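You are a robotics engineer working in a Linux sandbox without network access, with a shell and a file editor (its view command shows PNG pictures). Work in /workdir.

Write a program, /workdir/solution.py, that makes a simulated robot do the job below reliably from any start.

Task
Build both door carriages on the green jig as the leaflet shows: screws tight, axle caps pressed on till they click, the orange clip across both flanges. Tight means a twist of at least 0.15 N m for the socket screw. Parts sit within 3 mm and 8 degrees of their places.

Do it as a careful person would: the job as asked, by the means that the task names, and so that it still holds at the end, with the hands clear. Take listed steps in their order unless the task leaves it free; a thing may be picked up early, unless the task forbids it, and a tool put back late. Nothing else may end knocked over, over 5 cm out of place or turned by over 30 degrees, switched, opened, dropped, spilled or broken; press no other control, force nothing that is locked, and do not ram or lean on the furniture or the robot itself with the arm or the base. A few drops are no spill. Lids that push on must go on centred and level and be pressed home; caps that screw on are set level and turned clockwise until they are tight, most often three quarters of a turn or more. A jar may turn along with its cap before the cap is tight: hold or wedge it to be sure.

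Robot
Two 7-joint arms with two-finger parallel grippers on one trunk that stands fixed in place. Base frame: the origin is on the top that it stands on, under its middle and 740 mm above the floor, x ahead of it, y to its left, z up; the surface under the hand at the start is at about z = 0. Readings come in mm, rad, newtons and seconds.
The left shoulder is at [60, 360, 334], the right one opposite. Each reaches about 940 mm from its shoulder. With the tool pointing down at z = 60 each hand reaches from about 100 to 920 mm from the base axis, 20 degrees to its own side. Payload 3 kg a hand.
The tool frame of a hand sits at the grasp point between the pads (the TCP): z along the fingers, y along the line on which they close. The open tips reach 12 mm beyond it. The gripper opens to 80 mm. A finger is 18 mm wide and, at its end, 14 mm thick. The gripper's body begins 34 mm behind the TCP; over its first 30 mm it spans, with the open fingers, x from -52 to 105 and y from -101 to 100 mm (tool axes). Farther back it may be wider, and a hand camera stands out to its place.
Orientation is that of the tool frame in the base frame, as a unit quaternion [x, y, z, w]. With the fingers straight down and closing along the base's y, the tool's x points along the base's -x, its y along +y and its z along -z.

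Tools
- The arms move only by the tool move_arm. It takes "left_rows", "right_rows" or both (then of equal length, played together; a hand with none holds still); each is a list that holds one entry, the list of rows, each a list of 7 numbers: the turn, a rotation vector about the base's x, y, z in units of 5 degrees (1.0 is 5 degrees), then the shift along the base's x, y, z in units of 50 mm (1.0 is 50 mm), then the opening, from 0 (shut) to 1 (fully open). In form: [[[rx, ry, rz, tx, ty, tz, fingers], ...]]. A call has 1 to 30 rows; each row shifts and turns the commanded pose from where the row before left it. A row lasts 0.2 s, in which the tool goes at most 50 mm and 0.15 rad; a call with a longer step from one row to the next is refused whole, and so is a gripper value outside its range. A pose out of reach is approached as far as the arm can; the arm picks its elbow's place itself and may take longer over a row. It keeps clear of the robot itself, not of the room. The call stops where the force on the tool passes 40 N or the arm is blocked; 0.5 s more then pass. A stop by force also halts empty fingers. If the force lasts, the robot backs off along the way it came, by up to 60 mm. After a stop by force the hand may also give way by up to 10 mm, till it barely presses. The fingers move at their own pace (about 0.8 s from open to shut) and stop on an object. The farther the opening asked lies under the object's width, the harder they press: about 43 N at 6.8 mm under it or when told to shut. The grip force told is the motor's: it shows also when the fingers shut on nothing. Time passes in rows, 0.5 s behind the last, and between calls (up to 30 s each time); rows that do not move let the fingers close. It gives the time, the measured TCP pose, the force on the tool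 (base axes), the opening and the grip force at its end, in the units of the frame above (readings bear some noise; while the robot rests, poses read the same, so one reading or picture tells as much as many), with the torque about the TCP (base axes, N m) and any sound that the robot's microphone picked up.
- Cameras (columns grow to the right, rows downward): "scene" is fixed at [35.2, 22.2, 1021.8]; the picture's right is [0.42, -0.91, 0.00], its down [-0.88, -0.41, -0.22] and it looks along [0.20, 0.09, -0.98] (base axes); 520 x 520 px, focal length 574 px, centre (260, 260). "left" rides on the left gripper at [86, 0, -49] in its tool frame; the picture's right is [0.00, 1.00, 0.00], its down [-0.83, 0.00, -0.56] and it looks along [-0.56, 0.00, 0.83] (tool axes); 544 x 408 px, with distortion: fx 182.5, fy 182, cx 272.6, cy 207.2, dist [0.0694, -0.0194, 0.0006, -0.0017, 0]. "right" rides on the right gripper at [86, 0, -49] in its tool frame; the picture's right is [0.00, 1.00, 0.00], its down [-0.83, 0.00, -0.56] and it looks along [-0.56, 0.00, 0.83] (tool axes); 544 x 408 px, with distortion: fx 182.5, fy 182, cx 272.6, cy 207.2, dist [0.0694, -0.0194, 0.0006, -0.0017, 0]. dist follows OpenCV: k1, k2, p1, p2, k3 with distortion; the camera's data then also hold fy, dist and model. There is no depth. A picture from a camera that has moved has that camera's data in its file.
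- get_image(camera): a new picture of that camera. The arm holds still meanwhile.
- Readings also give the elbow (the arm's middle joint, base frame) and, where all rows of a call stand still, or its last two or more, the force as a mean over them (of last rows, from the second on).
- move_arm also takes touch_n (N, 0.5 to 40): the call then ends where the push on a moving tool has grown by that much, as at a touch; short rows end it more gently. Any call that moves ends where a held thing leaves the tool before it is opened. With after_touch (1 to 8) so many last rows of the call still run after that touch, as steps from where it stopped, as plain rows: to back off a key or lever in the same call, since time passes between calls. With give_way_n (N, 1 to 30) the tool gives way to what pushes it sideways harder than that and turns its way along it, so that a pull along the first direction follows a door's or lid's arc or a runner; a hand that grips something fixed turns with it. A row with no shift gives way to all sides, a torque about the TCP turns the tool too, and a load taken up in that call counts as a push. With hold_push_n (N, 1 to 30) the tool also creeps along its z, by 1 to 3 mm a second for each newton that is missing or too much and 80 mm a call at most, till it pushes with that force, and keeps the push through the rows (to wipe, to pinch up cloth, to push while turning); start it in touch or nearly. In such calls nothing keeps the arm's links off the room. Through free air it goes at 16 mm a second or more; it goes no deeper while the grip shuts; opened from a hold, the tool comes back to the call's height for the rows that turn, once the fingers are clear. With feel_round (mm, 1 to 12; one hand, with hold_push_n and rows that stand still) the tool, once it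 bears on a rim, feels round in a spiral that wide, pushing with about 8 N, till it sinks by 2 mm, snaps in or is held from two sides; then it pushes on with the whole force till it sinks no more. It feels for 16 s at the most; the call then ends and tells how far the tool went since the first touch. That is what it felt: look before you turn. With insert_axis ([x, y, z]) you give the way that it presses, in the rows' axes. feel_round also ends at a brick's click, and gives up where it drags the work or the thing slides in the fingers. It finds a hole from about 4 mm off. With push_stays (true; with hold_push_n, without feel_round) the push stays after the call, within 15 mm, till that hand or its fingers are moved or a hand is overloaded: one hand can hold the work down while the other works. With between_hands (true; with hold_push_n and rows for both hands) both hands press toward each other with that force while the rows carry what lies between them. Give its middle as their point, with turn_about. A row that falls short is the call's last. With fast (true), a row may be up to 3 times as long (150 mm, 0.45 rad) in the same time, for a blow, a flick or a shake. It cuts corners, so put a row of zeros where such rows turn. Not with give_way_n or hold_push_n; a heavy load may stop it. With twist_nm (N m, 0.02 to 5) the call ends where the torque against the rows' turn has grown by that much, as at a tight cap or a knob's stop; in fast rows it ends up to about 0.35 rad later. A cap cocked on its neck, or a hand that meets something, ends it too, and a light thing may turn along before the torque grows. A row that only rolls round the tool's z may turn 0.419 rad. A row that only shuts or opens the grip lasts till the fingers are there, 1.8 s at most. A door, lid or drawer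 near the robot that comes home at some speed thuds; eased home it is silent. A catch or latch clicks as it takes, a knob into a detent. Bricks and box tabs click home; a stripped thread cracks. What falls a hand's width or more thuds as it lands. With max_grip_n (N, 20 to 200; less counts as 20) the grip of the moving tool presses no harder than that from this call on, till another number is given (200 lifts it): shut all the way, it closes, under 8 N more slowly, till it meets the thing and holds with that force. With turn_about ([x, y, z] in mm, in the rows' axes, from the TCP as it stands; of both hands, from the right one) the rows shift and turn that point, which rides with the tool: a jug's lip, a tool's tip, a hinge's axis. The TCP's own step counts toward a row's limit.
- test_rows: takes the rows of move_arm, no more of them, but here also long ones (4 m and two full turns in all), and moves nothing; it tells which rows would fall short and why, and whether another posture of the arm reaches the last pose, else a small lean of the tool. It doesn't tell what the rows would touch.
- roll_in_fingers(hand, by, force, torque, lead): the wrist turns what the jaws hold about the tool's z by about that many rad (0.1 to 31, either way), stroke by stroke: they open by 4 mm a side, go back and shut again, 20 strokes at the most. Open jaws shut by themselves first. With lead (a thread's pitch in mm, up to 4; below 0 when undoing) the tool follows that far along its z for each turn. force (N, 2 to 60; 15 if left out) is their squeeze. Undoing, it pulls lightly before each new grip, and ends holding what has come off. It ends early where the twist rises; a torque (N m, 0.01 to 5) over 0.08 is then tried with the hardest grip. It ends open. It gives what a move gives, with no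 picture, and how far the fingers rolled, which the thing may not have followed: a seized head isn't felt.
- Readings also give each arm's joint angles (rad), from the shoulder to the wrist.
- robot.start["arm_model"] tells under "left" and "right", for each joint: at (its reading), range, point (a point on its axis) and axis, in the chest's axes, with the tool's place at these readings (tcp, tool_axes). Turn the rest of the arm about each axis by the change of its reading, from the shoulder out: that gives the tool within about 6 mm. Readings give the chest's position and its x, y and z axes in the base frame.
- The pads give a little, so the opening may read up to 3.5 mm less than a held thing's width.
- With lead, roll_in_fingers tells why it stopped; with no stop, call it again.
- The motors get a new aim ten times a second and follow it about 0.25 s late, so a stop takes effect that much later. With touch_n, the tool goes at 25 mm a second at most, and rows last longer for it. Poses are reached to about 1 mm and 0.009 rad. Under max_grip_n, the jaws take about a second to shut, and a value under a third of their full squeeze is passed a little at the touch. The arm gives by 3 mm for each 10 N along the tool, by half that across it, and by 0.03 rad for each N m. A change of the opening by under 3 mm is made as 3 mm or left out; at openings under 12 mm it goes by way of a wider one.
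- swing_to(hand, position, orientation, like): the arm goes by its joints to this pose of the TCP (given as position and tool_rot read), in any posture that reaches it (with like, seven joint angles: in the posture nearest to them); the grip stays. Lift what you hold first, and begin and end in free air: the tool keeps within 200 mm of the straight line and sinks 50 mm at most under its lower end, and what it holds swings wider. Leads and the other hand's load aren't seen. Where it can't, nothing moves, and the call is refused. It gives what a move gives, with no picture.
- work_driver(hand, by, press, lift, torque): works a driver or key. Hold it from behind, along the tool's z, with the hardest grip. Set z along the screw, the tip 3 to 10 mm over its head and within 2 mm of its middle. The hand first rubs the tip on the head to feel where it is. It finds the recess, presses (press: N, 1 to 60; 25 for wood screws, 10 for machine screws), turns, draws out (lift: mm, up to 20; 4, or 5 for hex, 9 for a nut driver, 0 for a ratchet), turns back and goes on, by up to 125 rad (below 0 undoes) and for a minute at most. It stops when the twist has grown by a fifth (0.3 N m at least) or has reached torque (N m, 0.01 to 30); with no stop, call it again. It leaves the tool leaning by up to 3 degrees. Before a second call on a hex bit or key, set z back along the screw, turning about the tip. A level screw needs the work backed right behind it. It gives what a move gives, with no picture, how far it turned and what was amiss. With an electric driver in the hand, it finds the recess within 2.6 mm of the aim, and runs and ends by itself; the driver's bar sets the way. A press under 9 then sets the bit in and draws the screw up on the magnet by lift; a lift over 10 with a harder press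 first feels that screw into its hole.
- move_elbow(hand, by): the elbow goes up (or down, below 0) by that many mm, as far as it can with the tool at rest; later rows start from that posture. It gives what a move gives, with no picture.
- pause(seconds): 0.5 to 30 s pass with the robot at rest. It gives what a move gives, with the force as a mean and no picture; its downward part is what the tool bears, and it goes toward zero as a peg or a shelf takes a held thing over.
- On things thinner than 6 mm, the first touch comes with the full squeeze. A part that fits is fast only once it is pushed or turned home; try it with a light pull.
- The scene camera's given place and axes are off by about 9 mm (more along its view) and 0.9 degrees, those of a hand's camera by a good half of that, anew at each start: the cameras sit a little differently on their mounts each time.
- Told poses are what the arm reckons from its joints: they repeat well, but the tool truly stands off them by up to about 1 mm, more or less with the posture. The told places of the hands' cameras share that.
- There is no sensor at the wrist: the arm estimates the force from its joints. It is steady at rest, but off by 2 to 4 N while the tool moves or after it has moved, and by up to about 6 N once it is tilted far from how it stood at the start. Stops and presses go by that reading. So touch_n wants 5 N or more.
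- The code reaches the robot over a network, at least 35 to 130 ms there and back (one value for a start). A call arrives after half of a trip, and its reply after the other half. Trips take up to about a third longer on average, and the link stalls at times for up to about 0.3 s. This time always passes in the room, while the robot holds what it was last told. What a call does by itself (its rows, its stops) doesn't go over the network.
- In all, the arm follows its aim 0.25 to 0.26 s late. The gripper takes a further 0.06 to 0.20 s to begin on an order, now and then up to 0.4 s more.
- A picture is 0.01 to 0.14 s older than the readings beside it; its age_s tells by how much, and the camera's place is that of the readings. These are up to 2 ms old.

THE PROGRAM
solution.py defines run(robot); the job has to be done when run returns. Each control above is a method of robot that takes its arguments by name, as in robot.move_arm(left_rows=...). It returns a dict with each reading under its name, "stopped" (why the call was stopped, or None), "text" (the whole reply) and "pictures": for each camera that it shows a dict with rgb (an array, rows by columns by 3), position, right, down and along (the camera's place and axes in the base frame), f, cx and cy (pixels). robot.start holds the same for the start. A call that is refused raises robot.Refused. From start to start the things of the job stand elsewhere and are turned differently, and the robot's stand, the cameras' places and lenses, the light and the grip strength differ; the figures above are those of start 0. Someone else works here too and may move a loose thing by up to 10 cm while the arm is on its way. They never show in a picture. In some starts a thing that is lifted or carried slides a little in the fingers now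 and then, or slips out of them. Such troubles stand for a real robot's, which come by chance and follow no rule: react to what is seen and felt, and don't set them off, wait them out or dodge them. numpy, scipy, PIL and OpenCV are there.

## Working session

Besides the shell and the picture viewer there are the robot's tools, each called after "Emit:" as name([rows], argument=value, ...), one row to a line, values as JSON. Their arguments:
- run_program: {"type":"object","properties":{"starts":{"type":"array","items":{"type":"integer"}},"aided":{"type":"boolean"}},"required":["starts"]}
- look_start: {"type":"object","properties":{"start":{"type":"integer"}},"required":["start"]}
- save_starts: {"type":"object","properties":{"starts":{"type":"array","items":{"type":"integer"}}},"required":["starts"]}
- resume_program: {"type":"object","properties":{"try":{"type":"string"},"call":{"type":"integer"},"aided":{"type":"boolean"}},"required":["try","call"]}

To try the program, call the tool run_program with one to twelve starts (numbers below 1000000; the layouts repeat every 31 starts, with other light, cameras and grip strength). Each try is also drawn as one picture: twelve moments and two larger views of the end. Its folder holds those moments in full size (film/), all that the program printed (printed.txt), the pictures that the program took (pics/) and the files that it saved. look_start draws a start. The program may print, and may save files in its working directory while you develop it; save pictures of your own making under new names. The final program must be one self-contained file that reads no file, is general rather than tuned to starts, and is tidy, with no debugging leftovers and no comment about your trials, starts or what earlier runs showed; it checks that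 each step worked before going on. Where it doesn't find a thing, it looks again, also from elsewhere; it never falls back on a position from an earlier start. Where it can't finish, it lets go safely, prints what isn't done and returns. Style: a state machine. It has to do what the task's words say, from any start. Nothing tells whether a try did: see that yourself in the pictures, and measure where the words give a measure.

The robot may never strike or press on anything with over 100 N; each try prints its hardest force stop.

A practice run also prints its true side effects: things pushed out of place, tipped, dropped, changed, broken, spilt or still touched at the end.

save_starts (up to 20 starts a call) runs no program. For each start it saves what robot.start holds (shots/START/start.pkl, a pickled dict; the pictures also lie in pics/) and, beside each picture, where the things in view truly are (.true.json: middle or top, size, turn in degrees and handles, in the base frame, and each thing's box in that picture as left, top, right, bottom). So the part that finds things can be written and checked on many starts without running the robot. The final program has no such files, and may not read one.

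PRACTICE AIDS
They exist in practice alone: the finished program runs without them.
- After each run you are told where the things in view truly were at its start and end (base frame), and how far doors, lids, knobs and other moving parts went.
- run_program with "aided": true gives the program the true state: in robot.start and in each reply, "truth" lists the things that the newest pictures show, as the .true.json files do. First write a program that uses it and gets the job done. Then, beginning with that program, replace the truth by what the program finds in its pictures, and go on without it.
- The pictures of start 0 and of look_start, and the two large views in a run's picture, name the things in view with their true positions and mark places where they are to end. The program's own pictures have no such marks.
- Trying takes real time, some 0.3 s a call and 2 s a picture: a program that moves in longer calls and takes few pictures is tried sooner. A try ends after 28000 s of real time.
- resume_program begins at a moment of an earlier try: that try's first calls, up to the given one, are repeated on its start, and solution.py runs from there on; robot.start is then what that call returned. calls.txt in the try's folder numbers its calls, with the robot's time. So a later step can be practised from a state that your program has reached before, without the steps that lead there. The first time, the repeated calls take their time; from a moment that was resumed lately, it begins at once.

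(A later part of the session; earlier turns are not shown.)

```bash
cd /workdir; cat src/55_room.py; sed -n 236,252p src/70_plan.py; sed -n 520,540p src/90_job.py
```

```text
# ------------------------------------------------------------------------------------------------ room

FAR = 30.0                      # clearances are worked out up to this distance
UNSEEN = Kind('unseen things', [Box((-100, -900, 0), (900, 900, 108))])
UNSEEN_LEAFLET = Kind('unseen leaflet', [Box((0, -700, -300), (400, 700, 310))])


class Room:
    """What is known of the things around the robot, and how much room they leave to an arm."""

    def __init__(self):
        self.arms, self.working = [], None
        self.body = [Thing(POST, frame()), Thing(MAST, frame(-12, 0, 103, pitch=-10.5))]
        self.fixtures = [Thing(UNSEEN, frame()), Thing(UNSEEN_LEAFLET, frame(470) @ LEAN)]
        self.jig = None
        self.loose = []                         # parts that lie about
        self.fitted = []                        # parts that are in their places on the jig
        self.traces = []                        # spots near which a part went missing
        self.mirages = []                       # what was taken for a part and turned out to be none

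    @property
    def things(self):
        return self.fixtures + self.loose + self.fitted + ([self.jig] if self.jig else [])

    @property
    def obstacles(self):
        return self.things + self.body + [arm.foot for arm in self.arms]

    def learn_fixtures(self, views):
        """Finds the jig, the leaflet and the key in its holder; tells whether they were all there."""
        jig, key = find_fixture(JIG, views), find_fixture(KEY, views)
        leaflet = find_leaflet(views)
        if jig is None or leaflet is None:
            return False
        for camera in {view.camera for view in views}:
            own = [view for view in views if view.camera is camera]
            camera.shift = camera.shift + (jig.pose - fit_edges(jig, own, ON_TOP, rough=(3,))[0])[:3, 3] * [1, 1, 0]
        for view in views:
            view.remount()
        if jig.pose[0, 1] < 0:
            jig.pose = jig.pose @ frame(yaw=180)            # the side for the flanges is marked toward the robot
        self.jig, upright = jig, leaflet.pose @ inverse(LEAN)
        self.fixtures = [leaflet, Thing(STAND, upright), Thing(WALL, frame(upright[0, 3])), Thing(TABS, jig.pose)]
        if key is None:
            return False
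        near = sorted(views, key=lambda view: norm(view.eye - key.middle))[:6]
        fits = [fit_edges(Thing(HOLDER, key.pose @ frame(yaw=yaw)), near, ON_TOP / 2, [key], fine=(5, 3, 2, 1.5))
                for yaw in (0, 180)]
        self.fixtures += [key, Thing(HOLDER, max(fits, key=lambda fit: fit[1])[0])]
        return True

    def ground(self, view, pixel):
        """Height of the top that a thing seen at this pixel lies on."""
        for thing in self.things:
            if thing.kind in (JIG, BRACKET, BLOCK, CLIP, WHEEL, HOLDER) and thing not in self.fitted:
                base = thing.kind.solids[-1 if thing.kind is WHEEL else 0]
                top = carry(thing.pose, base.corners)[:, 2].max()
                spot = view.land(pixel, top + 5)[0] - 5 * UP
                if base.distance(carry(inverse(thing.pose), spot)) < 1.5:
                    return top
        return 0.0

    def usable(self, view, parts):
        """Mask of the pixels that show neither the robot nor the fixtures nor these parts."""
        hidden = cover(view, self.fixtures + self.body + parts + [arm.foot for arm in self.arms], 2)
        for ball in view.others:
            points = ball[:3] + ball[3] * ROUND
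            if view.depth(points).min() > 10:
                view.paint(hidden, points)
        return view.open & (1 - hidden)

    def observe(self, view):
        """Brings the list of loose parts up to date with a picture; gives the parts that it shows."""
        strays = [thing for thing in self.loose if thing.astray is not None]
        usable, shown = self.usable(view, self.fitted + strays), []
        for kind in PARTS:
            known = [thing for thing in self.loose if thing.kind is kind and thing not in strays]
            solid = [thing for thing in self.things if thing.kind is not kind]
            ground = self.ground if kind is SCREW else self.table_or_jig
            sightings = [seen for seen in spot_things(view, kind, usable, ground, solid)
                         if seen.sound and not (kind is SCREW and beyond_table(view, seen.thing))]
            for seen in sorted(sightings, key=lambda seen: -seen.score):
                same = min(known, key=lambda thing: norm(thing.middle - seen.thing.middle), default=None)
                apart = np.inf if same is None else norm(same.middle - seen.thing.middle)
                if apart > max(0.7 * kind.radius, 24 * (kind is SCREW)) + 3:
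                    self.suspect(seen.thing)
                    shown.append(seen.thing)
                    continue
                if seen.thing.doubt < 1.2 * same.doubt or apart > 2 + 2 * seen.thing.doubt:
                    alike = [seen.thing.pose @ frame(yaw=yaw) for yaw in range(0, 360, kind.period or 360)]
                    same.pose, same.doubt = min(alike, key=lambda pose: gap(pose, same.pose)[1]), seen.thing.doubt
                known.remove(same)
                shown.append(same)
            for thing in known:
                if self.is_gone(thing, view, usable):
                    self.loose.remove(thing)
                    self.traces.append(thing.middle)
            if kind is BRACKET:
                steel = cover(view, [thing for thing in shown if thing.kind is kind])
                usable &= 1 - steel * (view.colour('black') < 0.2)
        return shown

    def suspect(self, thing):
        """Notes something that may be a part, for a closer look."""
        known = any(other.kind is thing.kind and norm(other.middle - thing.middle) < 20 for other in self.mirages)
        if not known and thing.middle[0] > -20:
            thing.checked = False
            self.loose.append(thing)

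    def find_clue(self, view, kind):
        """Notes the largest patch of a kind's colour that no known thing accounts for."""
        _, colour, usable = self.sight(view, kind)
        count = len(self.loose)
        patches = blobs(cv2.morphologyEx(np.uint8(colour > 0.5) & usable, cv2.MORPH_OPEN, np.ones((3, 3))))
        for pixels in sorted(patches, key=len, reverse=True):
            spot = blob_spot(view, kind, pixels, self.table_or_jig, 0.22)
            if spot is not None and len(self.loose) == count:
                thing = Thing(kind, shifted(kind.rest, spot - carry(kind.rest, kind.middle)), np.inf)
                if not beyond_table(view, thing):
                    self.suspect(thing)

    def sight(self, view, kind):
        """The view, its fit to the colour of a kind, and the pixels in which a lost part of that kind would show."""
        colour, parts = view.colour(kind.colour), self.loose + self.fitted
        alike = [part for part in parts if part.kind is kind or (kind, part.kind) == (BRACKET, WHEEL)]
        usable = self.usable(view, alike)
        if kind is WHEEL:                       # it is a little yellower than the steel, where there is no glare
            usable &= view.smooth.min(2) < 235
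            steel = cover(view, [part for part in parts if part.kind is BRACKET]) & usable & (colour > 0.5)
            if steel.sum() > 200:
                warmth = view.hues.sum(0)
                colour = colour * ramp(warmth - np.median(warmth[steel > 0]), 0.03, 0.075)
        solid = binary_fill_holes(cv2.morphologyEx(np.uint8(colour > 0.5), cv2.MORPH_OPEN, np.ones((3, 3))))
        return view, np.maximum(colour, solid & (colour <= 0.5)), usable

    def refit(self, thing, view, play, rough=(), axes=np.eye(3)):
        """The thing's pose in a close view, and how well the view bears out its edges and its colour."""
        held = [Thing(arm.load.kind, view.tool @ arm.load.pose) for arm in self.arms if arm.load]
        blockers = [other for other in self.things + held if gap(other.pose, thing.pose)[0] > 0.01]
        pose, support = fit_edges(thing, [view], play, blockers, axes, rough)
        thing = Thing(thing.kind, pose)
        return Sighting(thing, *rate(view, thing, view.open), support, filling(view, thing, blockers))

    def is_taken(self, thing):
        """Whether something else is known to fill the place where this thing seems to be."""
        return any((other.distance(thing.skin) + other.kind.margin < -2).mean() > 0.35 for other in self.things)

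    def table_or_jig(self, view, pixel):
        top = self.jig.kind.solids[0]
        on_jig = top.distance(carry(inverse(self.jig.pose), view.land(pixel, top.high[2] + 6)[0] - 6 * UP)) < 0.1
        return top.high[2] if on_jig else 0.0

    def is_gone(self, thing, view, usable):
        """Whether the view looks well at the thing's place and does not show it there."""
        if norm(thing.middle - view.eye) > 330 or not view.shows(thing.middle[None])[0]:
            return False
        others = [other for other in self.loose if other is not thing and other.hides(thing.middle[None], view.eye)[0]]
        outline, shown = rate(view, thing, usable)
        return not others and shown > 0.7 and outline < (0.4 if norm(thing.middle - view.eye) < 200 else 0.1)

    def harm(self, points, kind):
        """A cost for carrying a part over each point: it is hard to get back from among things or off the work."""
        below = points * [1, 1, 0]
        things = np.min([thing.distance(below + 4 * UP) for thing in self.things], 0)
        work = np.min([thing.distance(below + 24 * UP) for thing in self.fitted], 0, initial=FAR)
        return 3 * (things < kind.radius + 8) + 8 * (work < 10)

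    @staticmethod
    def hand_balls(opening, load):
        """Fingers, carried part and gripper in the tool frame, swollen by the room that each of them needs."""
        finger = FINGER + [0, opening / 2, 0]
        small = [finger, finger * [1, -1, 1]] + ([] if load is None else [load.skin[::len(load.kind.skin) // 70 + 1]])
        small = np.vstack(small)
        return np.c_[small, np.full(len(small), 1.0)], PALM + [0, 0, 0, 3]

    def clearance(self, arm, joints, opening, load=None, skip=(), slack=0.0):
        """For each posture, the room left around the arm in mm; below 0 it is too close to something.

        An arm that is not the one at work is judged as if the other arm had been parked for it.
        The margin that it keeps from its own links and from the arms' feet is less by the slack.
        """
        poses, limbs = arm.chain.limbs(joints)
        small, palm = self.hand_balls(opening, load)
        hand = np.vstack([small, palm])
        centres = np.concatenate([carry(poses, hand[:, :3]), limbs[:, :, :3]], 1)
        radii = np.r_[hand[:, 3], limbs[0, :, 3] + 5]
        big = slice(len(small), None)
        room = np.full(centres.shape[:2], FAR)
        room[:, big] = np.minimum(centres[:, big, 2] - radii[big], FAR)
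        room[:, :len(small)][centres[:, :len(small), 2] < -0.5] = -FAR
        for thing in self.obstacles:
            if thing in skip:
                continue
            reach = thing.kind.radius + thing.kind.margin + radii + FAR
            near = ((centres - thing.middle) ** 2).sum(-1) < reach ** 2
            if thing is arm.foot:
                near[:, len(hand):len(hand) + 16] = False
            if near.any():
                left = thing.distance(centres[near]) - np.broadcast_to(radii, near.shape)[near]
                if thing.kind is FOOT:
                    left += slack - 8 * (thing is not arm.foot)
                room[near] = np.minimum(room[near], left)
        least = room.min(1)
        palms = slice(len(small), len(hand))
        apart = norm(centres[:, palms, None] - limbs[:, None, :9, :3]) - radii[palms, None] - limbs[0, :9, 3]
        least = np.minimum(least, apart.min((1, 2)) - 16 + slack)
        for other in self.arms:
            if other is not arm:
                balls = other.balls(other.parking if other is self.working else other.joints)
                balls = balls[norm(balls[:, None, :3] - centres[:, -30::2].reshape(-1, 3)).min(1) < 330]
                if len(balls):
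                    apart = norm(centres[:, big, None] - balls[:, :3]) - radii[big, None] - balls[:, 3]
                    least = np.minimum(least, apart.min((1, 2)) - 15)
        return least


def beyond_table(view, thing):
    """Whether what looks like a thing on the table has the grey floor around it."""
    around = thing.middle + (thing.kind.radius + 10) * ROUND[ROUND[:, 2] == 0]
    floor = view.sample(np.maximum(view.colour('grey'), view.colour('black')), around)[view.shows(around)]
    return thing.middle[2] < 10 and floor.sum() > 0.55 * len(floor)


def find_fixture(kind, views):
    """The one thing of its kind that stands on the table, fitted to all views."""
    sightings = [seen for view in views for seen in spot_things(view, kind, view.open, lambda *_: 0.0)]
    best = sorted(sightings, key=lambda seen: -seen.score * seen.shown)[:3]
    fits = [fit_edges(seen.thing, views, ON_TOP, rough=(6, 3)) for seen in best if seen.outline > 0.6]
    return Thing(kind, max(fits, key=lambda fit: fit[1])[0]) if fits else None


def find_leaflet(views):
    """The leaflet, from where its paper ends at the bottom and at the sides."""
    across, up = np.linspace(-190, 190, 16), np.linspace(30, 130, 4)
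    inside = carry(LEAN, [(0, y, 14) for y in across] + [(0, 196 * side, z) for z in up for side in BOTH])
    outside = np.vstack([[(-14, y, 0) for y in across], carry(LEAN, [(0, 224 * side, z) for z in up for side in BOTH])])
    places = np.array([(x, y, 0) for x in range(440, 660, 8) for y in range(-340, 400, 12)], float)
    votes = np.zeros(len(places))
    for view in views:
        if view.eye[0] > 250 and view.pose[0, 2] > 0.1:
            image = (2 * view.colour('paper') - 1) * view.open
            for points, sign in ((inside, 1), (outside, -1)):
                samples = view.sample(image, (places[:, None] + points).reshape(-1, 3))
                votes += sign * samples.reshape(len(places), -1).sum(1)
    if votes.max() < 40:
        return None
    start = Thing(LEAFLET, frame(*places[votes.argmax()]) @ LEAN)
    near = [view for view in views if norm(view.eye - start.pose[:3, 3]) < 480]
    return Thing(LEAFLET, fit_edges(start, near, ON_TOP * 2, rough=(14, 8, 4), fine=())[0])
        for arm, spare, swivel in itertools.product(self.room.arms, manner.spares, manner.swivels):
            grips = [Grip(arm, thing, manner, local, held, width, max(width + spare + more, 13),
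                          cost + 2.5 * (spare < 10) + 4 * abs(swivel)) for local, held, width, more, cost in ways]
            for size in {(grip.width, grip.opening) for grip in grips}:
                found += self.sift([grip for grip in grips if (grip.width, grip.opening) == size], skip, swivel)
        if thing.astray is not None:
            for grip in found:
                grip.cost += landing(grip.load)[0]
        elif len(manner.skews) > 1:
            for other in self.neighbours(thing, 0.4 * thing.kind.radius, skip):
                least = min(other.distance(thing.skin).min(), 1) - 0.5
                found = [grip for grip in found if other.distance(carry(grip.pose, grip.load.skin)).min() > least]
        return sorted(found, key=lambda grip: grip.cost)

    def sift(self, grips, skip=(), swivel=0.0):
        """Those of some grips, all of one arm and one size, that have room."""
        arm, thing, opening, manner = grips[0].arm, grips[0].thing, grips[0].opening, grips[0].manner
        for arm in sorted(self.arms, key=lambda arm: arm is not self.arm):
            with suppress(*MISHAPS):
                arm.park()
        return State.END


def run(robot):
    job, state = Job(robot), State.SURVEY
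    while state is not State.END:
        state = job.step(state)
```

```bash
cd /workdir; cat src/60_arm.py; cat dev/spy.py; cat dev/rec.py; cat tmp/x5.py; cat dev/lg.sh dev/brief.sh
```

```text
# ---------------------------------------------------------------------------------------------- motion

STILL = (0.0,) * 6
GIVE = 0.15                                     # how far the arm gives across the tool for each newton
LANES = np.arange(-6, 7) * 22.0                 # how far a carried part may pass beside the straight way
LEVELS = (20, 32, 44, 54, 62, 75, 95, 120, 150)             # how high it may pass over the table


class Blocked(Trouble):
    """The arm did not get where it was sent."""


class Bumped(Blocked):
    """The arm was stopped by something in its way."""


class Dropped(Trouble):
    """The part left the fingers."""


def cheapest_lanes(costs):
    """For each stage the lane of the cheapest way through a grid of costs, from the middle lane back to it."""
    count = costs.shape[1]
    change = np.abs(np.arange(count)[:, None] - np.arange(count))
    lengths = np.where(change <= 1, np.hypot(change, 1), 1e9)
    totals, choices = np.where(np.arange(count) == count // 2, 0, np.inf), []
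    for before, after in zip(costs, costs[1:]):
        options = totals + lengths * (before + after[:, None])
        totals, choices = options.min(1), [options.argmin(1), *choices]
    lanes = [count // 2]
    for choice in choices:
        lanes.insert(0, choice[lanes[0]])
    return lanes


class Link:
    """Calls the robot and keeps its latest readings."""

    def __init__(self, robot):
        self.robot, self.readings = robot, robot.start
        self.clicks = 0                         # how many have been heard so far

    def call(self, control, **arguments):
        try:
            reply = getattr(self.robot, control)(**arguments)
        except self.robot.Refused as refusal:
            raise Blocked(f'{control} was refused: {refusal}') from None
        heard = reply['text'].partition('heard:')[2]
        self.clicks += 'snap' in heard or 'click' in heard
        if control in ('move_arm', 'swing_to'):
            self.readings = reply
        return reply


class Arm:
    """Moves one arm: straight short moves, and travel along planned ways."""

    def __init__(self, link, room, side):
        start = link.robot.start
        self.link, self.room, self.side = link, room, side
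        self.sign = 1 if side == 'right' else -1
        self.chain = Chain(start['arm_model'][side], np.array(start['chest position']), self.sign)
        self.foot = Thing(FOOT, frame(*self.chain.shoulder[:2]))
        self.camera = Camera()
        self.order = float(np.clip(self.opening, 0, 80))       # the opening that the fingers are told to keep
        self.load = None                                       # the carried part, in the tool frame
        self.berth = tool_frame(*self.chain.shoulder[:2] + [185, -295 * self.sign], 270, -58 * self.sign)
        self.parking = self.chain.solve(self.berth[None])[0][0]
        room.arms.append(self)

    def reading(self, name):
        return np.array(self.link.readings[f'{self.side}_{name}'], float)

    @property
    def told(self):
        return rigid(self.reading('position'), Rotation.from_quat(self.reading('tool_rot')).as_matrix())

    @property
    def pose(self):
        return shifted(self.told @ self.camera.fingers, self.camera.lag + self.camera.shift)

    def as_told(self, pose):
        return shifted(pose, -self.camera.lag - self.camera.shift) @ inverse(self.camera.fingers)

    @property
    def joints(self):
        return self.reading('joint angles')

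    @property
    def opening(self):
        return float(self.reading('opening'))

    def look(self):
        picture = self.link.call('get_image', camera=self.side)['pictures'][self.side]
        others = np.vstack([arm.balls(arm.joints) for arm in self.room.arms if arm is not self])
        return View(self.camera, picture, self.told, self.opening, others)

    def balls(self, joints):
        pose, limbs = self.chain.limbs(joints[None])
        hand = np.array([(0, y, z, 48) for y in (-62, 0, 62) for z in (-30, -90)] + [(80, 0, -60, 35)]
                        + ball_row((0, 0, -140), (0, 0, -240), 55, 3), float)
        return np.vstack([limbs[0], np.c_[carry(pose[0], hand[:, :3]), hand[:, 3]]])

    def clearance(self, joints, opening=None, skip=()):
        return self.room.clearance(self, joints, self.opening if opening is None else opening, self.load, skip)

    def rows(self, steps):
        """The argument that gives this hand a row for each step (turn in rad, shift in mm)."""
        rows = [[*np.degrees(step[:3]) / 5, *step[3:] / 50, self.order / 80] for step in np.array(steps, float)]
        return {f'{self.side}_rows': [np.array(rows).tolist()]}

    def steps(self, poses):
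        stops = np.array([self.told, *map(self.as_told, poses)])
        return np.c_[turn_between(stops[:-1], stops[1:]), np.diff(stops[:, :3, 3], axis=0)]

    def play(self, steps, **options):
        """One call that makes the steps; gives the reason if it stopped."""
        reply = self.link.call('move_arm', **self.rows(steps), **options)
        self.check_load()
        return reply['stopped']

    def send(self, poses, rests=0, **options):
        """One call that leads the tool from where it is through the poses."""
        return self.play([*self.steps(poses), *[STILL] * rests], **options)

    def reach(self, *poses):
        """The robot's own verdict on the poses: 2 if it can go straight through them, 1 if it can get to the last."""
        verdict = self.link.call('test_rows', **self.rows(self.steps(poses)))['text']
        return ('fall short' not in verdict) + ('no clear posture' not in verdict)

    def check_load(self):
        if self.load and self.opening < 1.5:
            self.load = None
            self.room.traces.append(self.pose[:3, 3] * [1, 1, 0])
            raise Dropped('the part left the fingers')

    def move(self, poses, rests=0):
        """Follows the poses through free air."""
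        for first in range(0, len(poses), 28):
            batch = poses[first:first + 28]
            stopped = self.send(batch, rests if first + 28 >= len(poses) else 0)
            if not stopped and 4 < gap(self.pose, batch[-1])[0] < 12:
                stopped = self.send(between(self.pose, batch[-1], 12, 0.12), 1)
            distance, angle = gap(self.pose, batch[-1])
            if stopped:
                raise Bumped(stopped)
            if distance > 4 or angle > 3:
                raise Blocked(f'the {self.side} arm fell short')

    def line(self, goal, step=20.0, rests=0):
        self.move(between(self.pose, goal, step, 0.12), rests)

    def withdraw(self, by, step=14.0):
        """Draws the tool back from the work; if the usual way is barred, along the fingers or straight up."""
        start = self.pose
        for goal in backed_off(start, by), start @ frame(z=-by), shifted(start, by * UP):
            with suppress(Blocked):
                return self.line(goal, step, rests=1)
        raise Blocked(f'the {self.side} hand could not draw back')

    def settle(self, goal, step=20.0):
        """A straight move that is repeated until the tool stands well over the goal."""
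        for _ in range(3):
            self.line(goal, step, rests=1)
            if norm((self.pose - goal)[:2, 3]) < 0.45:
                return

    def feel(self, goal, force=7.0, step=4.0):
        """Goes toward the goal until something pushes back with that force, and leaves no push on it."""
        poses, way = between(self.pose, goal, step, 0.1), unit((goal - self.pose)[:3, 3])
        if not any(self.send(poses[first:first + 30], touch_n=force) for first in range(0, len(poses), 30)):
            lag = (goal - self.pose)[:3, 3] @ way
            if 1.5 < lag < 15:
                self.play([(0, 0, 0, *-lag * way)])

    def feel_round(self, reach, force):
        """Presses the part down on a rim and circles until it sinks in; leaves no sideways push on it."""
        self.play([STILL] * 3, hold_push_n=force, feel_round=reach, insert_axis=[0, 0, -1])
        sideways = self.reading('wrist_force')[:2]
        if norm(sideways) > 6:
            self.play([(0, 0, 0, *GIVE * sideways, 0)])

    def roll(self, degrees, **options):
        """Turns the tool about its own z, which is clockwise from above; tells whether it was stopped."""
        count = int(abs(degrees) // 20) + 1
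        return bool(self.play([[*self.told[:3, 2] * np.radians(degrees) / count, 0, 0, 0]] * count, **options))

    def grip(self, opening):
        self.order = float(np.clip(opening, 0, 80))
        if opening > 0:
            self.load = None
        self.play([STILL])

    def swing(self, pose, posture):
        """Goes to a near pose by the joints, which puts the elbow right; close to things it rises for that."""
        room = self.clearance(np.linspace(self.joints, posture, 9))
        rise = 30 * UP * (pose[2, 3] < 50 or room.min() < min(room[0], room[-1], 8) - 3)
        if rise.any():
            self.line(shifted(self.pose, rise))
        told = self.as_told(shifted(pose, rise))
        reply = self.link.call('swing_to', hand=self.side, position=told[:3, 3].tolist(), like=posture.tolist(),
                               orientation=Rotation.from_matrix(told[:3, :3]).as_quat().tolist())
        self.check_load()
        if reply['stopped']:
            raise Bumped(reply['stopped'])
        if rise.any():
            self.line(pose)

    def stretch(self, start, end, step):
        """Postures between two others, near enough together to be rows of one call."""
        poses = self.chain.forward(np.linspace(start, end, 13))[0]
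        most = max(norm(np.diff(poses[:, :3, 3], axis=0)).max() / step,
                   norm(turn_between(poses[:-1], poses[1:])).max() / 0.125, np.abs(end - start).max() / 12 / 0.2)
        return np.linspace(start, end, max(1, int(np.ceil(12 * most))) + 1)[1:]

    def detours(self, start, end):
        """Lists of postures to pass on the way, the plainest first."""
        yield []
        ends = np.array([start, end])
        poses = self.chain.forward(ends)[0]
        outward = unit((poses[:, :3, 3] - self.chain.shoulder) * [1, 1, 0])
        for height, out in ((25, 0), (60, 15), (110, 30), (110, -60), (190, 40), (190, -90)):
            raised, fine = self.chain.solve(shifted(poses, height * UP + out * outward), ends)
            if fine.any():
                yield list(raised[fine])
        random = np.random.default_rng(0)
        for count in range(150):
            vias = ends + random.normal(size=(2, 7)) * [0.35, 0.3, 0, 0.3, 0.3, 0.35, 0.6] - [0, 0.25, 0, 0, 0, 0, 0]
            vias = np.clip(vias, self.chain.low + 0.2, self.chain.high - [0.2, 0.2, 0.2, 0.06, 0.2, 0.2, 0.2])
            yield [vias.mean(0)] if count % 3 == 0 else list(vias)

    def lattice(self, goal, end):
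        """Tool poses, by stage and lane, that would rest the carried part on the table on its way to the goal."""
        start, middle = self.pose, self.load.middle
        sweep = self.chain.forward(np.linspace(self.joints, end, 12))[0]
        yaw = np.diff(np.unwrap(np.arctan2(sweep[:, 1, 1], sweep[:, 0, 1]))).sum()
        lean = turn_between(start, frame(yaw=-np.degrees(yaw)) @ goal)
        way = (carry(goal, middle) - carry(start, middle)) * [1, 1, 0]
        shares = np.linspace(0, 1, int(max(norm(way) / 22, abs(yaw) / 0.24, norm(lean) / 0.12)) + 3)[:, None]
        spins = Rotation.from_rotvec(shares * yaw * UP) * Rotation.from_rotvec(shares * lean)
        turns = spins.as_matrix() @ start[:3, :3]
        places = carry(start, middle) + shares * way - turns @ middle
        places[:, 2] = -(turns[:, 2] @ self.load.skin.T).min(1)
        poses = np.array([[rigid(place + lane * np.cross(UP, unit(way)), turn) for lane in LANES]
                          for place, turn in zip(places, turns)])
        return poses, np.repeat((self.joints + shares * (end - self.joints))[:, None], len(LANES), 1)

    def low_way(self, goal, end, opening):
        """Postures that carry a part level, low and mostly over bare table, where a slip does least harm; or None."""
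        poses, seeds = self.lattice(goal, end)
        middles = carry(poses.reshape(-1, 4, 4), self.load.middle[None]).reshape(*poses.shape[:2], 3)
        harm = self.room.harm(middles, self.load.kind)
        costs, heights, pending = np.full(harm.shape, np.inf), np.zeros(harm.shape), np.ones(harm.shape, bool)
        for level in LEVELS:
            if pending.any():
                raised = shifted(poses[pending], level * UP)
                postures, fine = self.chain.solve(raised, seeds[pending], seeds[pending, 2])
                room = np.where(fine, self.clearance(postures, opening), -FAR)
                cost = 1 + (level / 40) ** 2 + harm[pending] + np.maximum(11 - room, 0) ** 2
                cost += 40 * np.maximum(postures[:, 3] - self.chain.high[3] + 0.15, 0)
                heights[pending] = np.where(cost < costs[pending], level, heights[pending])
                costs[pending] = np.minimum(cost, costs[pending])
                pending[pending] = room < 11
        lanes = cheapest_lanes(costs)
        stops, heights, seeds = (grid[np.arange(len(lanes)), lanes] for grid in (poses, heights, seeds))
        heights[[0, -1]] = np.maximum(heights[[0, -1]], [self.pose[2, 3], goal[2, 3]] - stops[[0, -1], 2, 3])
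        heights = maximum_filter1d(heights, 3)
        stops = [self.pose, *shifted(stops, heights[:, None] * UP), goal]
        legs = [between(a, b, 32, 0.125) for a, b in zip(stops, stops[1:])]
        seeds = np.repeat(np.vstack([seeds, end]), [len(leg) for leg in legs], 0)
        path, fine = self.chain.solve(np.concatenate(legs), seeds, seeds[:, 2])
        room = self.clearance(path, opening)
        smooth = np.abs(np.diff(np.vstack([self.joints, path]), axis=0)).max() < 0.4
        return path if fine.all() and smooth and room.min() >= min(room[0] - 1, room[-1] - 1, 4) else None

    def route(self, end, opening, step):
        """Postures that lead to the end posture and keep well clear of the room."""
        start, best = self.joints, (-np.inf, None)
        ends = self.clearance(np.array([start, end]), opening)
        for count, vias in enumerate(self.detours(start, end)):
            stops = [start, *vias, end]
            path = np.vstack([self.stretch(a, b, step) for a, b in zip(stops, stops[1:])])
            dense = np.vstack([path, (path + np.vstack([start, path[:-1]])) / 2])
            away = norm((dense[:, None] - [start, end]) * [1, 1, 0.5, 1, 0.4, 0.6, 0.3])
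            wanted = np.minimum(12, (np.minimum(ends, 12) - 1 + 30 * away).min(1))
            spare = (self.clearance(dense, opening) - wanted).min()
            if spare >= 0:
                return path
            best = max(best, (spare - 0.01 * len(path), path), key=lambda entry: entry[0])
            if count > 30 and best[0] > -7:
                break
        if best[0] < -9:
            raise Blocked(f'no clear way for the {self.side} arm')
        return best[1]

    def strays(self, postures, planned):
        """How far the elbow is from its planned place; huge where a joint is at its end."""
        elbows = self.chain.forward(np.vstack([postures, planned]))[1][:, 3]
        inside = ((postures > self.chain.low + 0.01) & (postures < self.chain.high - 0.01)).all(1)
        twisted = np.abs(postures - planned)[:, [2, 4]].max(1) > 1.1
        return np.where(inside & ~twisted, norm(elbows[:len(postures)] - elbows[len(postures):]), np.inf)

    def travel(self, goal, posture=None, opening=None):
        """Goes to the goal by a planned way, putting the elbow back wherever the robot would let it drift."""
        if posture is None:
            (posture,), (fine,) = self.chain.solve(goal[None])
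            if not fine:
                raise Blocked(f'out of reach of the {self.side} arm')
        if opening is not None:
            self.order = float(opening)
        width = max(self.opening, self.order)
        path = self.low_way(goal, posture, width) if self.load else None
        if path is None:
            path = self.route(posture, width, 26.0 if self.load else 42.0)
        poses = self.chain.forward(path)[0]
        poses[-1] = goal
        done = 0
        while done < len(path):
            postures = self.chain.track(self.joints, poses[done:])
            floor = np.minimum(self.clearance(path[done:], width), 5) - 2
            fine = (self.strays(postures, path[done:]) < 110) & (self.clearance(postures, width) >= floor)
            count = len(fine) if fine.all() else int(np.argmin(fine))
            self.move(poses[done:done + count], rests=int(fine.all()))
            done += count
            if done < len(path):
                self.swing(poses[done], path[done])
                done += 1
        if self.strays(self.joints[None], posture[None])[0] > 60:
            self.swing(goal, posture)
        if abs(self.opening - self.order) > 3 and self.order > 0:
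            self.grip(self.order)

    def park(self):
        if gap(self.pose, self.berth)[0] > 10:
            self.room.working = None
            self.travel(self.berth)


# ---- development spy (not part of the final program)
import pickle, time, os, sys, traceback
LOGF = open('log.txt', 'w', buffering=1); REC = []; CTX = {'state': None, 'job': None, 'truth': []}
def say(*a): print(*a, file=LOGF)
def r1(v): return np.round(np.array(v, float), 1).tolist()
NAMES = {'bracket': 'roller bracket', 'block': 'anti-jump block', 'wheel': 'door wheel', 'clip': 'pair clip', 'cap': 'axle cap', 'screw': 'socket screw', 'jig': 'jig'}
def true_of(th):
    c = [t for t in CTX['truth'] if t['name'] == NAMES.get(th.kind.name)]
    if not c: return ''
    t = min(c, key=lambda t: norm(np.array(t['centre']) - th.middle))
    return f"TRUE d={r1(np.array(t['centre']) - th.middle)} yaw={t['yaw']} tilt={t['tilt']}"
_call = Link.call
def call(s, control, **k):
    t = time.time()
    try: r = _call(s, control, **k)
    except Blocked as e: say('      REFUSED', e); raise
    if control == 'get_image': CTX['img'] = r; return r
    if control == 'test_rows':
        CTX['n'] = CTX.get('n', 0) + 1; say(f"      #{CTX['n']} test", r['text'][:400].replace('\n', ' | ')); return r
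    side = k.get('hand') or ('left' if 'left_rows' in k else 'right'); rows = k.get(side + '_rows', [[]])[0]
    o = {a: b for a, b in k.items() if not a.endswith('_rows') and a not in ('hand', 'like', 'orientation', 'position', 'insert_axis')}
    extra = [l[:150] for l in r['text'].split('\n') if not l.startswith(('left', 'right', 'chest', 'clock', 'stops so', 'hardest press'))]
    CTX['n'] = CTX.get('n', 0) + 1
    say(f"      #{CTX['n']} {r['clock']:.1f} {control[:5]} {side[0]} n={len(rows)} {o or ''} at {r[side + '_position']} F{r[side + '_wrist_force']} op {r[side + '_opening']} {CTX['state'] == 'TIGHTEN' and 'T%s g%s' % (r[side + '_wrist_torque'], r[side + '_finger_force']) or ''} {extra or ''}")
    CTX['text'] = r['text']
    return r
Link.call = call
def look(s):
    o = s.link.call('get_image', camera=s.side); CTX['truth'] = o.get('truth', []); CTX['n'] = CTX.get('n', 0) + 1
    others = np.vstack([arm.balls(arm.joints) for arm in s.room.arms if arm is not s])
    v = View(s.camera, o['pictures'][s.side], s.told, s.opening, others); j = CTX['job']
    REC.append(dict(n=CTX['n'], state=CTX['state'], side=s.side, told=s.told, opening=s.opening, others=others, truth=CTX['truth'], pic={a: b for a, b in o['pictures'][s.side].items() if a != 'rgb'},
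        png=cv2.imencode('.png', np.asarray(o['pictures'][s.side]['rgb']))[1], place=j.place and j.place.name, load=s.load and (s.load.kind.name, s.load.pose.copy()), joints=[a.joints for a in j.arms],
        loose=[(t.kind.name, t.pose.copy(), t.doubt, t.checked, t.astray) for t in j.room.loose], fitted=[(p.name, p.part.pose.copy()) for p in j.places if p.part], jig=j.room.jig and j.room.jig.pose.copy()))
    say(f"      #{CTX['n']} look {s.side[0]} [{len(REC) - 1}]")
    return v
Arm.look = look
_refit = Room.refit
def refit(s, thing, view, play, *a, **k):
    seen = _refit(s, thing, view, play, *a, **k); nm = [n for n, v in globals().items() if v is play]
    say(f"    refit {thing.kind.name} {nm} moved {r1(seen.thing.middle - thing.middle)} turn {r1(np.degrees(turn_between(thing.pose, seen.thing.pose)))} sup {seen.support:.2f} out {seen.outline:.2f} fill {seen.fill:.2f} -> {r1(seen.thing.middle)} {heading(seen.thing.pose):.1f}", true_of(seen.thing))
    return seen
Room.refit = refit
_locate = locate
def locate(kind, *a):
    seen = _locate(kind, *a); t = seen.thing
    say(f"    locate {kind.name} {r1(t.middle)} tilt {np.degrees(np.arccos(t.pose[2, 2].clip(-1, 1))):.0f} out {seen.outline:.2f} sup {seen.support:.2f} shown {seen.shown:.2f}", true_of(t)); return seen
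_step = Job.step
def step(s, state):
    CTX['state'], CTX['job'] = state.name, s; t = time.process_time(); old = s.trouble
    say(f"== {state.name} {s.place and s.place.name} #{CTX.get('n', 0)}")
    new = _step(s, state)
    if s.trouble is not old and not isinstance(s.trouble, Trouble): print(''.join(traceback.format_exception(s.trouble))[-600:])
    if s.trouble is not old: say('  !! TROUBLE', s.trouble); CTX.setdefault('troubles', []).append(f"#{CTX['n']} {state.name} {s.place and s.place.kind.name}: {str(s.trouble)[:70]}")
    if state is State.SURVEY: say('  loose', [(t.kind.name, r1(t.middle), round(float(t.doubt), 1)) for t in s.room.loose], 'missing', {k.name: n for k, n in s.missing().items()})
    if state is State.CHOOSE and new in (State.APPROACH, State.SHOVE):
        g = s.grip; say(f"  grip {g.thing.kind.name} {r1(g.thing.middle)} {g.arm.side} direct={s.direct} yaw {heading(g.pose @ frame(pitch=180)):.0f} tilt {np.degrees(np.arcsin(g.pose[2, 0])):.0f} shove {g.shove is not None and r1(g.shove)} astray {g.thing.astray is not None} at {r1(g.local[:3, 3])} w {g.width} op {g.opening} cost {g.cost:.1f} cpu {time.process_time() - t:.1f}")
    CTX.setdefault('count', Counter())[state.name] += 1
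    return new
Job.step = step
_run = run
def run(robot):
    t = time.time()
    try: _run(robot)
    except Exception: say(traceback.format_exc()); print(traceback.format_exc()[-700:])
    j = CTX['job']
    pickle.dump(dict(rec=REC, start={k: v for k, v in robot.start.items() if k != 'pictures'}, cams={a.side: a.camera.__dict__ for a in j.arms}, fixtures=[(t.kind.name, t.pose) for t in j.room.fixtures]), open('rec.pkl', 'wb'))
    c = CTX.get('count', Counter())
    print(f"clock {j.link.readings['clock']:.0f} real {time.time() - t:.0f} cpu {time.process_time():.0f} calls {CTX['n']} stage {c['STAGE']} search {c['SEARCH']} inspect {c['INSPECT']} shove {c['SHOVE']} approach {c['APPROACH']}")
    for x in CTX.get('troubles', [])[:8]: print(x)
def restore(robot, name, n):
    """a Job as it stood at the look numbered n of an earlier run"""
    d = pickle.load(open(f'/workdir/runs/{name}/rec.pkl', 'rb')); r = [x for x in d['rec'] if x['n'] <= n][-1]
    nxt = [x for x in d['rec'] if x['n'] > n and x['state'] != 'SURVEY']
    if r['state'] in ('SURVEY', 'CHECK', 'TIGHTEN'): r = dict(nxt[0], side=r['side'], load=None)
    for k in ('arm_model',): robot.start[k] = d['start'][k]
    KINDS = {k.name: k for k in (BRACKET, BLOCK, SCREW, WHEEL, CAP, CLIP, JIG, TABS, KEY, HOLDER, LEAFLET, STAND, WALL)}
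    j = Job(robot); room = j.room; CTX['job'] = j; CTX['n'] = n
    for a in j.arms:
        a.camera.__dict__.update(d['cams'][a.side])
        if a.side == r['side']: j.arm = room.working = a
    room.fixtures = [Thing(KINDS[k], P) for k, P in d['fixtures']]; room.jig = Thing(JIG, r['jig']); room.loose = [Thing(KINDS[k[0]], *k[1:]) for k in r['loose']]
    j.places = lay_out(room.jig)
    for p in j.places:
        if p.name in dict(r['fitted']):
            p.part = Thing(p.kind, dict(r['fitted'])[p.name]); room.fitted.append(p.part); p.done = p.kind is not SCREW or p.part.pose[2, 3] < 20
    j.place = next((p for p in j.places if not p.done), None)
    return j
def drive(j, state, until=lambda j, s: False):
    while state is not State.END and not until(j, state): state = j.step(state)
    return state
import sys; sys.path.insert(0,'/workdir/dev')
from data import *
S=load(); np.set_printoptions(suppress=True,linewidth=200,precision=1)
from sol import *
KINDS={k.name:k for k in (BRACKET,BLOCK,SCREW,WHEEL,CAP,CLIP,JIG,TABS,KEY,HOLDER,LEAFLET,STAND,WALL)}
NAMES = {'bracket': 'roller bracket', 'block': 'anti-jump block', 'wheel': 'door wheel', 'clip': 'pair clip', 'cap': 'axle cap', 'screw': 'socket screw'}
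class Run:
    def __init__(s,name):
        s.d=pickle.load(open(glob.glob(f'/workdir/runs/{name}*/rec.pkl')[0] if '_' not in name else f'/workdir/runs/{name}/rec.pkl','rb')); s.rec=s.d['rec']; s.cams={}
        for side,c in s.d['cams'].items(): s.cams[side]=Camera(); s.cams[side].__dict__.update(c)
        for side,c in s.cams.items():
            if c.told_mount is None:
                sh=c.shift; c.__init__(); c.calibrate([s.view(i) for i,r in enumerate(s.rec) if r['side']==side and r['state']=='SURVEY']); c.shift=sh
    def view(s,i):
        r=s.rec[i]; return View(s.cams[r['side']],dict(r['pic'],rgb=cv2.imdecode(r['png'],1)),r['told'],r['opening'],r['others'])
    def held(s,i,v):
        n,P=s.rec[i]['load']; return Thing(KINDS[n],v.tool@P)
    def fitted(s,i):
        return [Thing(KINDS[n.split()[0] if ' on ' in n or ' in ' in n else n.split()[-1]],P) for n,P in s.rec[i]['fitted']]
    def true(s,i,th):
        c=[t for t in s.rec[i]['truth'] if t['name']==NAMES[th.kind.name]]
        return min(c,key=lambda t:norm(np.array(t['centre'])-th.middle)) if c else None
    def room(s,i):
        class R: start=dict(s.d['start'])
        link=Link(R); room=Room(); arms=[Arm(link,room,x) for x in ('right','left')]; r=s.rec[i]
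        room.fixtures=[Thing(KINDS[n],P) for n,P in s.d['fixtures']]; room.jig=Thing(JIG,r['jig']); room.loose=[Thing(KINDS[k[0]],*k[1:]) for k in r['loose']]; room.fitted=s.fitted(i)
        for a,q in zip(arms,r['joints']):
            a.camera=s.cams[a.side]; put(a,q)
            if a.side==r['side']:
                room.working=a; a.load=r['load'] and Thing(KINDS[r['load'][0]],r['load'][1]); link.readings[a.side+'_opening']=r['opening']
        return room,arms
def put(a,q):
    P=a.chain.forward(q[None])[0][0]; L=a.link.readings; L[a.side+'_joint angles']=q; L[a.side+'_position']=P[:3,3]; L[a.side+'_tool_rot']=Rotation.from_matrix(P[:3,:3]).as_quat()
def crop(v,centre,things=(),half=45,size=360,text='',blockers=()):
    c=np.round(v.project(np.array(centre,float))); z=size/(2*half)
    im=cv2.warpAffine(v.rgb,np.c_[np.eye(2)*z,size/2-c*z],(size,size),flags=cv2.INTER_CUBIC)
    for t,col in zip(things,[(255,0,255),(0,255,255),(255,255,0),(0,255,0)]*9):
        p,_=visible_edges(v,t,[b for b in list(things)+list(blockers) if b is not t and norm(b.middle-t.middle)>5])
        for q in (v.project(carry(t.pose,p))-c)*z+size/2: cv2.circle(im,tuple(np.round(q*8).astype(int)),10,col,-1,cv2.LINE_AA,3)
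    cv2.putText(im,text,(4,14),0,0.45,(255,255,0),1); return im

# ---- experiment: the clip is dragged along the flanges
XC = {'n': 0}
_centre = Job.centre_clip
def centre_clip(s):
    XC['n'] += 1
    along = s.place.seat[:3, 0]
    s.arm.feel_round(4, 8)
    s.arm.feel(shifted(s.arm.pose, 7 * along), 25, 2)
    s.arm.feel_round(4, 8)
    say('  XX dragged', XC['n'])
    _centre(s)
Job.centre_clip = centre_clip
_sd = Job.set_down
def set_down(s):
    s.arm.settle(shifted(s.arm.pose, [1.0, 0, 0])); _sd(s)
Job.set_down = set_down
def _run(robot):
    j = restore(robot, '045_start73', 714); drive(j, State.CHOOSE)
#!/bin/bash
# lg.sh run from to
awk -v a=$2 -v b=$3 '{ if (match($0,/#[0-9]+/)) n=substr($0,RSTART+1,RLENGTH-1)+0; if (n>=a && n<=b) print }' /workdir/runs/$1/log.txt | sed -E 's/stopped in row [0-9]* \([a-z]* hand\)://; s/; the commanded.*//; s/the force on the tool changed by as much as was asked/TOUCH/; s/the torque grew by the amount asked/TWIST/; s/move_ //; s/^ +/ /; s/-0\.0/0/g; s/\.0([],])/\1/g; s/, /,/g' | cut -c1-200
#!/bin/bash
# brief.sh run from to : states, grips, troubles
/workdir/dev/lg.sh $1 $2 $3 | grep "^==\|grip \|TROUBLE\|locate\|XX\|REFUSED" | grep -v "^== CHOOSE\|^== RECOVER" | sed -E 's/^== ([A-Z]+) .* (#[0-9]+)$/\1\2/; s/ shove False//; s/ astray False//; s/ cpu [0-9.]+//' | awk '/^[A-Z]+#/{printf "%s ", $0; n=1; next} {if(n)print ""; n=0; print}'; echo
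```

```bash
cd /workdir; sed -n 218,238p src/70_plan.py; dev/brief.sh 049_start106 0 120 | cut -c1-220; dev/lg.sh 049_start106 51 107 | head -120
```

```text
            cost += 12 * ((norm(poses[:, :3, 3] - pose[:3, 3]) < 25) & (norm(turn_between(poses, pose)) < 0.3))
        return cost

    def free(self, arm, poses, opening, load=None, skip=(), seeds=None, swivel=0.0, slack=0.0):
        """Postures for the tool poses, and the room around each; far below 0 where one is out of reach."""
        postures, fine = arm.chain.solve(poses, seeds, swivel)
        room = np.full(len(poses), -FAR)
        if fine.any():
            room[fine] = self.room.clearance(arm, postures[fine], opening, load, skip, slack)
        return postures, room

    def neighbours(self, thing, within, skip=()):
        return [other for other in self.room.obstacles if other is not thing and other not in skip
                and other.distance(thing.skin).min() < within]

    def grips(self, thing, manner, skip=()):
        """The grips on a part that touch nothing else, the best first."""
        ways, found = list(ways_to_hold(thing, manner)), []
        for arm, spare, swivel in itertools.product(self.room.arms, manner.spares, manner.swivels):
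            grips = [Grip(arm, thing, manner, local, held, width, max(width + spare + more, 13),
                          cost + 2.5 * (spare < 10) + 4 * abs(swivel)) for local, held, width, more, cost in ways]
SURVEY#0 
 grip cap [133.4,-436.6,5.1] right direct=False yaw -45 tilt 56 at [4.1,-4.1,23.4] w 16 op 24.0 cost 31.0
APPROACH#51 PICK#58 
 !! TROUBLE the part left the fingers
SEARCH#67 INSPECT#69 
 grip screw [224.4,-294.7,5.4] left direct=False yaw -109 tilt -20 at [20.5,-0.8,16.2] w 13 op 39.0 cost 25.6
APPROACH#72 PICK#78 STAGE#83 
 grip cap [129.8,-437.1,5.1] right direct=False yaw -45 tilt 56 shove [41,41,0] at [-13.6,-27.1,18.9] w 0 op 0 cost 40.2
SHOVE#92 INSPECT#101 
 grip cap [162.2,-404.7,5.2] right direct=False yaw -30 tilt 56 at [2.9,-1.7,19] w 16 op 24.0 cost 17.7
APPROACH#102 
 !! TROUBLE the cap is not where it was
INSPECT#107 
 grip bracket [156,93.2,13] right direct=True yaw -12 tilt -0 at [0,-31.5,20.5] w 4 op 19.0 cost 1.6
APPROACH#107 PICK#113 CARRY#120 
 #51 test every row is in reach
 grip cap [133.4,-436.6,5.1] right direct=False yaw -45 tilt 56 shove False astray False at [4.1,-4.1,23.4] w 16 op 24.0 cost 31.0 cpu 3.8
== APPROACH left bracket #51
 #52 96.5 l n=21  at [324.2,609.5,265.6] F[0.6,-0.1,0.4] op 80.1  
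 #53 98.5 swing l n=0  at [299.5,626.6,267.1] F[1.5,-0.1,-0.4] op 80.1  
 #54 99.7 l n=3  at [245.9,654.4,270] F[1.3,0.2,0.3] op 80.1  
 #55 test every row is in reach
 #56 102.4 r n=10  at [149.2,-451.5,54.8] F[0.4,-1.9,-0.1] op 23.7  
 #57 test every row is in reach
 #58 look r [20]
 refit cap ['ON_TOP'] moved [0,0,0] turn [0,0,0] sup 0.82 out 0.89 fill 1.00 -> [133.7,-436.6,5.1] 0.0 TRUE d=[0.3,0.6,0.9] yaw=-58.0 tilt=0
== PICK left bracket #58
 #59 103.8 r n=2  at [146.2,-447.6,44.3] F[-0.1,-1.5,0.1] op 23.7  
 #60 104.8 r n=2  at [145.6,-448.4,44.9] F[0.9,-0.3,-0.1] op 23.7  
 #61 105.8 r n=2  at [145.6,-448.5,44.9] F[0.5,-0.5,-0.8] op 23.7  
 #62 107.8 r n=7 {'touch_n': 9} at [138.4,-439.6,23.4] F[-0.2,-2.4,0.5] op 23.7  
 #63 108.8 r n=1  at [138.3,-439.8,24.3] F[-1.1,-1.3,5] op 13.0  
 #64 look r [21]
 refit cap ['GRIPPED'] moved [-0.3,0,0] turn [0,0,0] sup 0.62 out 0.61 fill 0.79 -> [133.7,-436.3,5.1] 0.0 TRUE d=[0.3,0.3,0.9] yaw=-59.0 tilt=4
 #65 109.8 r n=3  at [138.8,-438.6,26] F[0.2,-1.1,1.1] op 0.0  [' the force on the tool passed its limit at 40 N (the readings are from after the stop)
 !! TROUBLE the part left the fingers
== RECOVER left bracket #65
 #66 110.8 r n=1  at [138.9,-438.6,25.9] F[0.2,-1.2,-0.2] op 20.0  
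 #67 112.3 r n=5  at [155,-455.4,70] F[-0.4,-2.4,-1.1] op 20.0  
== CHOOSE left bracket #67
== SEARCH left bracket #67
 #68 115.0 r n=6  at [203.1,-475.7,201.6] F[-0.2,-1.4,-0.7] op 80.1  
 #69 look r [22]
== CHOOSE left bracket #69
== INSPECT left bracket #69
== CHOOSE left bracket #69
 #70 test left hand would fall short: row 1,2 (row 1: joint 4 at its end (1 is at the shoulder); short by 827.0 mm and 2.478 rad; another posture of the arm reaches the last pose)
 #71 test left hand would fall short: row 1,2 (row 1: joint 4 at its end (1 is at the shoulder); short by 825.0 mm and 2.478 rad; another posture of the arm reaches the last pose)
 #72 test right hand would fall short: row 1,2 (row 1: the arm would meet the robot's body; short by 180.0 mm and 1.71 rad; no clear posture reaches the last pose from here; it does with the tool turn
 grip screw [224.4,-294.7,5.4] left direct=False yaw -109 tilt -20 shove False astray False at [20.5,-0.8,16.2] w 13 op 39.0 cost 25.6 cpu 5.3
== APPROACH left bracket #72
 #73 123.0 r n=7  at [245.3,-654.3,269.9] F[-0.4,1.9,1.2] op 80.1  
 #74 test left hand would fall short: row 1,2 (row 1: joint 4 at its end (1 is at the shoulder); short by 827.0 mm and 2.478 rad; another posture of the arm reaches the last pose)
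 #75 130.2 l n=28  at [468.6,-7,261.8] F[0.8,0.6,-0.8] op 38.7  
 #76 134.5 l n=15  at [219.4,-294.6,51.1] F[1,-1.6,0.2] op 38.7  
 #77 test every row is in reach
 #78 look l [23]
 refit screw ['ON_TOP'] moved [0,0,0] turn [0,0,0] sup 0.66 out 0.69 fill 0.95 -> [225,-293.6,5.4] -144.9 TRUE d=[0,-0.4,0.6] yaw=34.0 tilt=79
== PICK left bracket #78
 #79 135.9 l n=2  at [220.4,-294,40.2] F[0.5,-1.5,0] op 38.7  
 #80 137.9 l n=7 {'touch_n': 9} at [218.4,-298,16] F[1.9,-0.1,-0.2] op 38.7  
 #81 139.1 l n=1  at [218.4,-298,15.9] F[1.8,0.1,-0.2] op 13.5  
 #82 look l [24]
 refit screw ['GRIPPED'] moved [0.1,-0.3,0] turn [0,0,0] sup 0.23 out 0.39 fill 0.77 -> [220.5,-290.5,5.4] -108.9 TRUE d=[4.5,-2.5,0.6] yaw=51.0 tilt=79
 #83 140.4 l n=3  at [219.9,-294.3,37.5] F[0.9,0,-0.8] op 13.5  
== STAGE left bracket #83
 #84 look l [25]
 refit screw ['STEADY'] moved [0,0,0] turn [0,0,0] sup 0.24 out 0.35 fill 0.62 -> [221.9,-286.5,26.9] -109.2 TRUE d=[4.1,-2.5,0.1] yaw=51.0 tilt=79
 refit screw ['SLID'] moved [0,0,-2] turn [0,0,0] sup 0.14 out 0.31 fill 0.52 -> [221.9,-286.5,24.8] -109.2 TRUE d=[4.1,-2.5,2.2] yaw=51.0 tilt=79
 #85 145.9 l n=20  at [387.5,18.2,152.8] F[1.2,-0.8,-0.2] op 13.5  
 #86 148.4 swing l n=0  at [391.9,37.7,152.2] F[1.3,-0.1,-1.2] op 13.5  
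 #87 151.6 l n=13  at [449.5,117,41] F[1.6,0.8,-0.7] op 13.5  
 #88 152.4 l n=1  at [447.5,114.8,27.1] F[0.7,-1.4,-0.3] op 13.5  
 #89 154.2 l n=6 {'touch_n': 6} at [446.9,112.9,16.1] F[0.9,-1.2,-1.8] op 13.5  
 #90 155.2 l n=1  at [446.9,112.9,16.1] F[1,-1.2,-1.6] op 25.5  
 #91 156.6 l n=4  at [450.2,119,55.3] F[1,-0.2,0.2] op 25.5  
== CHOOSE left bracket #91
 #92 test every row is in reach
 grip cap [129.8,-437.1,5.1] right direct=False yaw -45 tilt 56 shove [41,41,0] astray False at [-13.6,-27.1,18.9] w 0 op 0 cost 40.2 cpu 6.1
== SHOVE left bracket #92
 #93 169.2 l n=29  at [246.5,653.9,270.7] F[1.7,0.2,0] op 25.5  
 #94 170.8 swing l n=0  at [245.9,654.6,270.1] F[1.2,-0.4,0.2] op 25.5  
 #95 test every row is in reach
 #96 173.4 r n=10  at [128.5,-474.9,49.8] F[-0.4,-2,1.2] op 0.0  
 #97 test every row is in reach
 #98 175.9 r n=9 {'touch_n': 9} at [115.6,-462.9,19.5] F[0.6,-2.1,1.1] op 0.0  
 #99 180.3 r n=15 {'touch_n': 9} at [156.7,-423,19.3] F[0.6,-2.4,-0.3] op 0.0  
 #100 181.1 r n=1  at [154.4,-424.6,19.5] F[0.9,-1.2,0.9] op 0.0  
 #101 182.5 r n=4  at [167.4,-438.6,54.3] F[1.1,-2.1,-1] op 0.0  
== CHOOSE left bracket #101
== INSPECT left bracket #101
== CHOOSE left bracket #101
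 #102 test every row is in reach
 grip cap [162.2,-404.7,5.2] right direct=False yaw -30 tilt 56 shove False astray False at [2.9,-1.7,19] w 16 op 24.0 cost 17.7 cpu 3.9
== APPROACH left bracket #102
 #103 test every row is in reach
 #104 188.0 r n=4  at [179.3,-413.6,50.5] F[-0.8,-4,0.8] op 23.9  
 #105 test every row is in reach
 #106 look r [26]
 refit cap ['ON_TOP'] moved [0.9,-0.6,0] turn [0,0,0] sup 0.06 out 07 fill 0.15 -> [163.1,-405.3,5.2] 0 TRUE d=[-13.1,-0.7,0.8] yaw=-47.0 tilt=0
 !! TROUBLE the cap is not where it was
== RECOVER left bracket #106
 #107 190.0 r n=5  at [199.6,-424.9,94.1] F[0.4,-1.5,-0.9] op 23.9  
== CHOOSE left bracket #107
== INSPECT left bracket #107
== CHOOSE left bracket #107
 grip bracket [156,93.2,13] right direct=True yaw -12 tilt -0 shove False astray False at [0,-31.5,20.5] w 4 op 19.0 cost 1.6 cpu 4.1
== APPROACH left bracket #107
```

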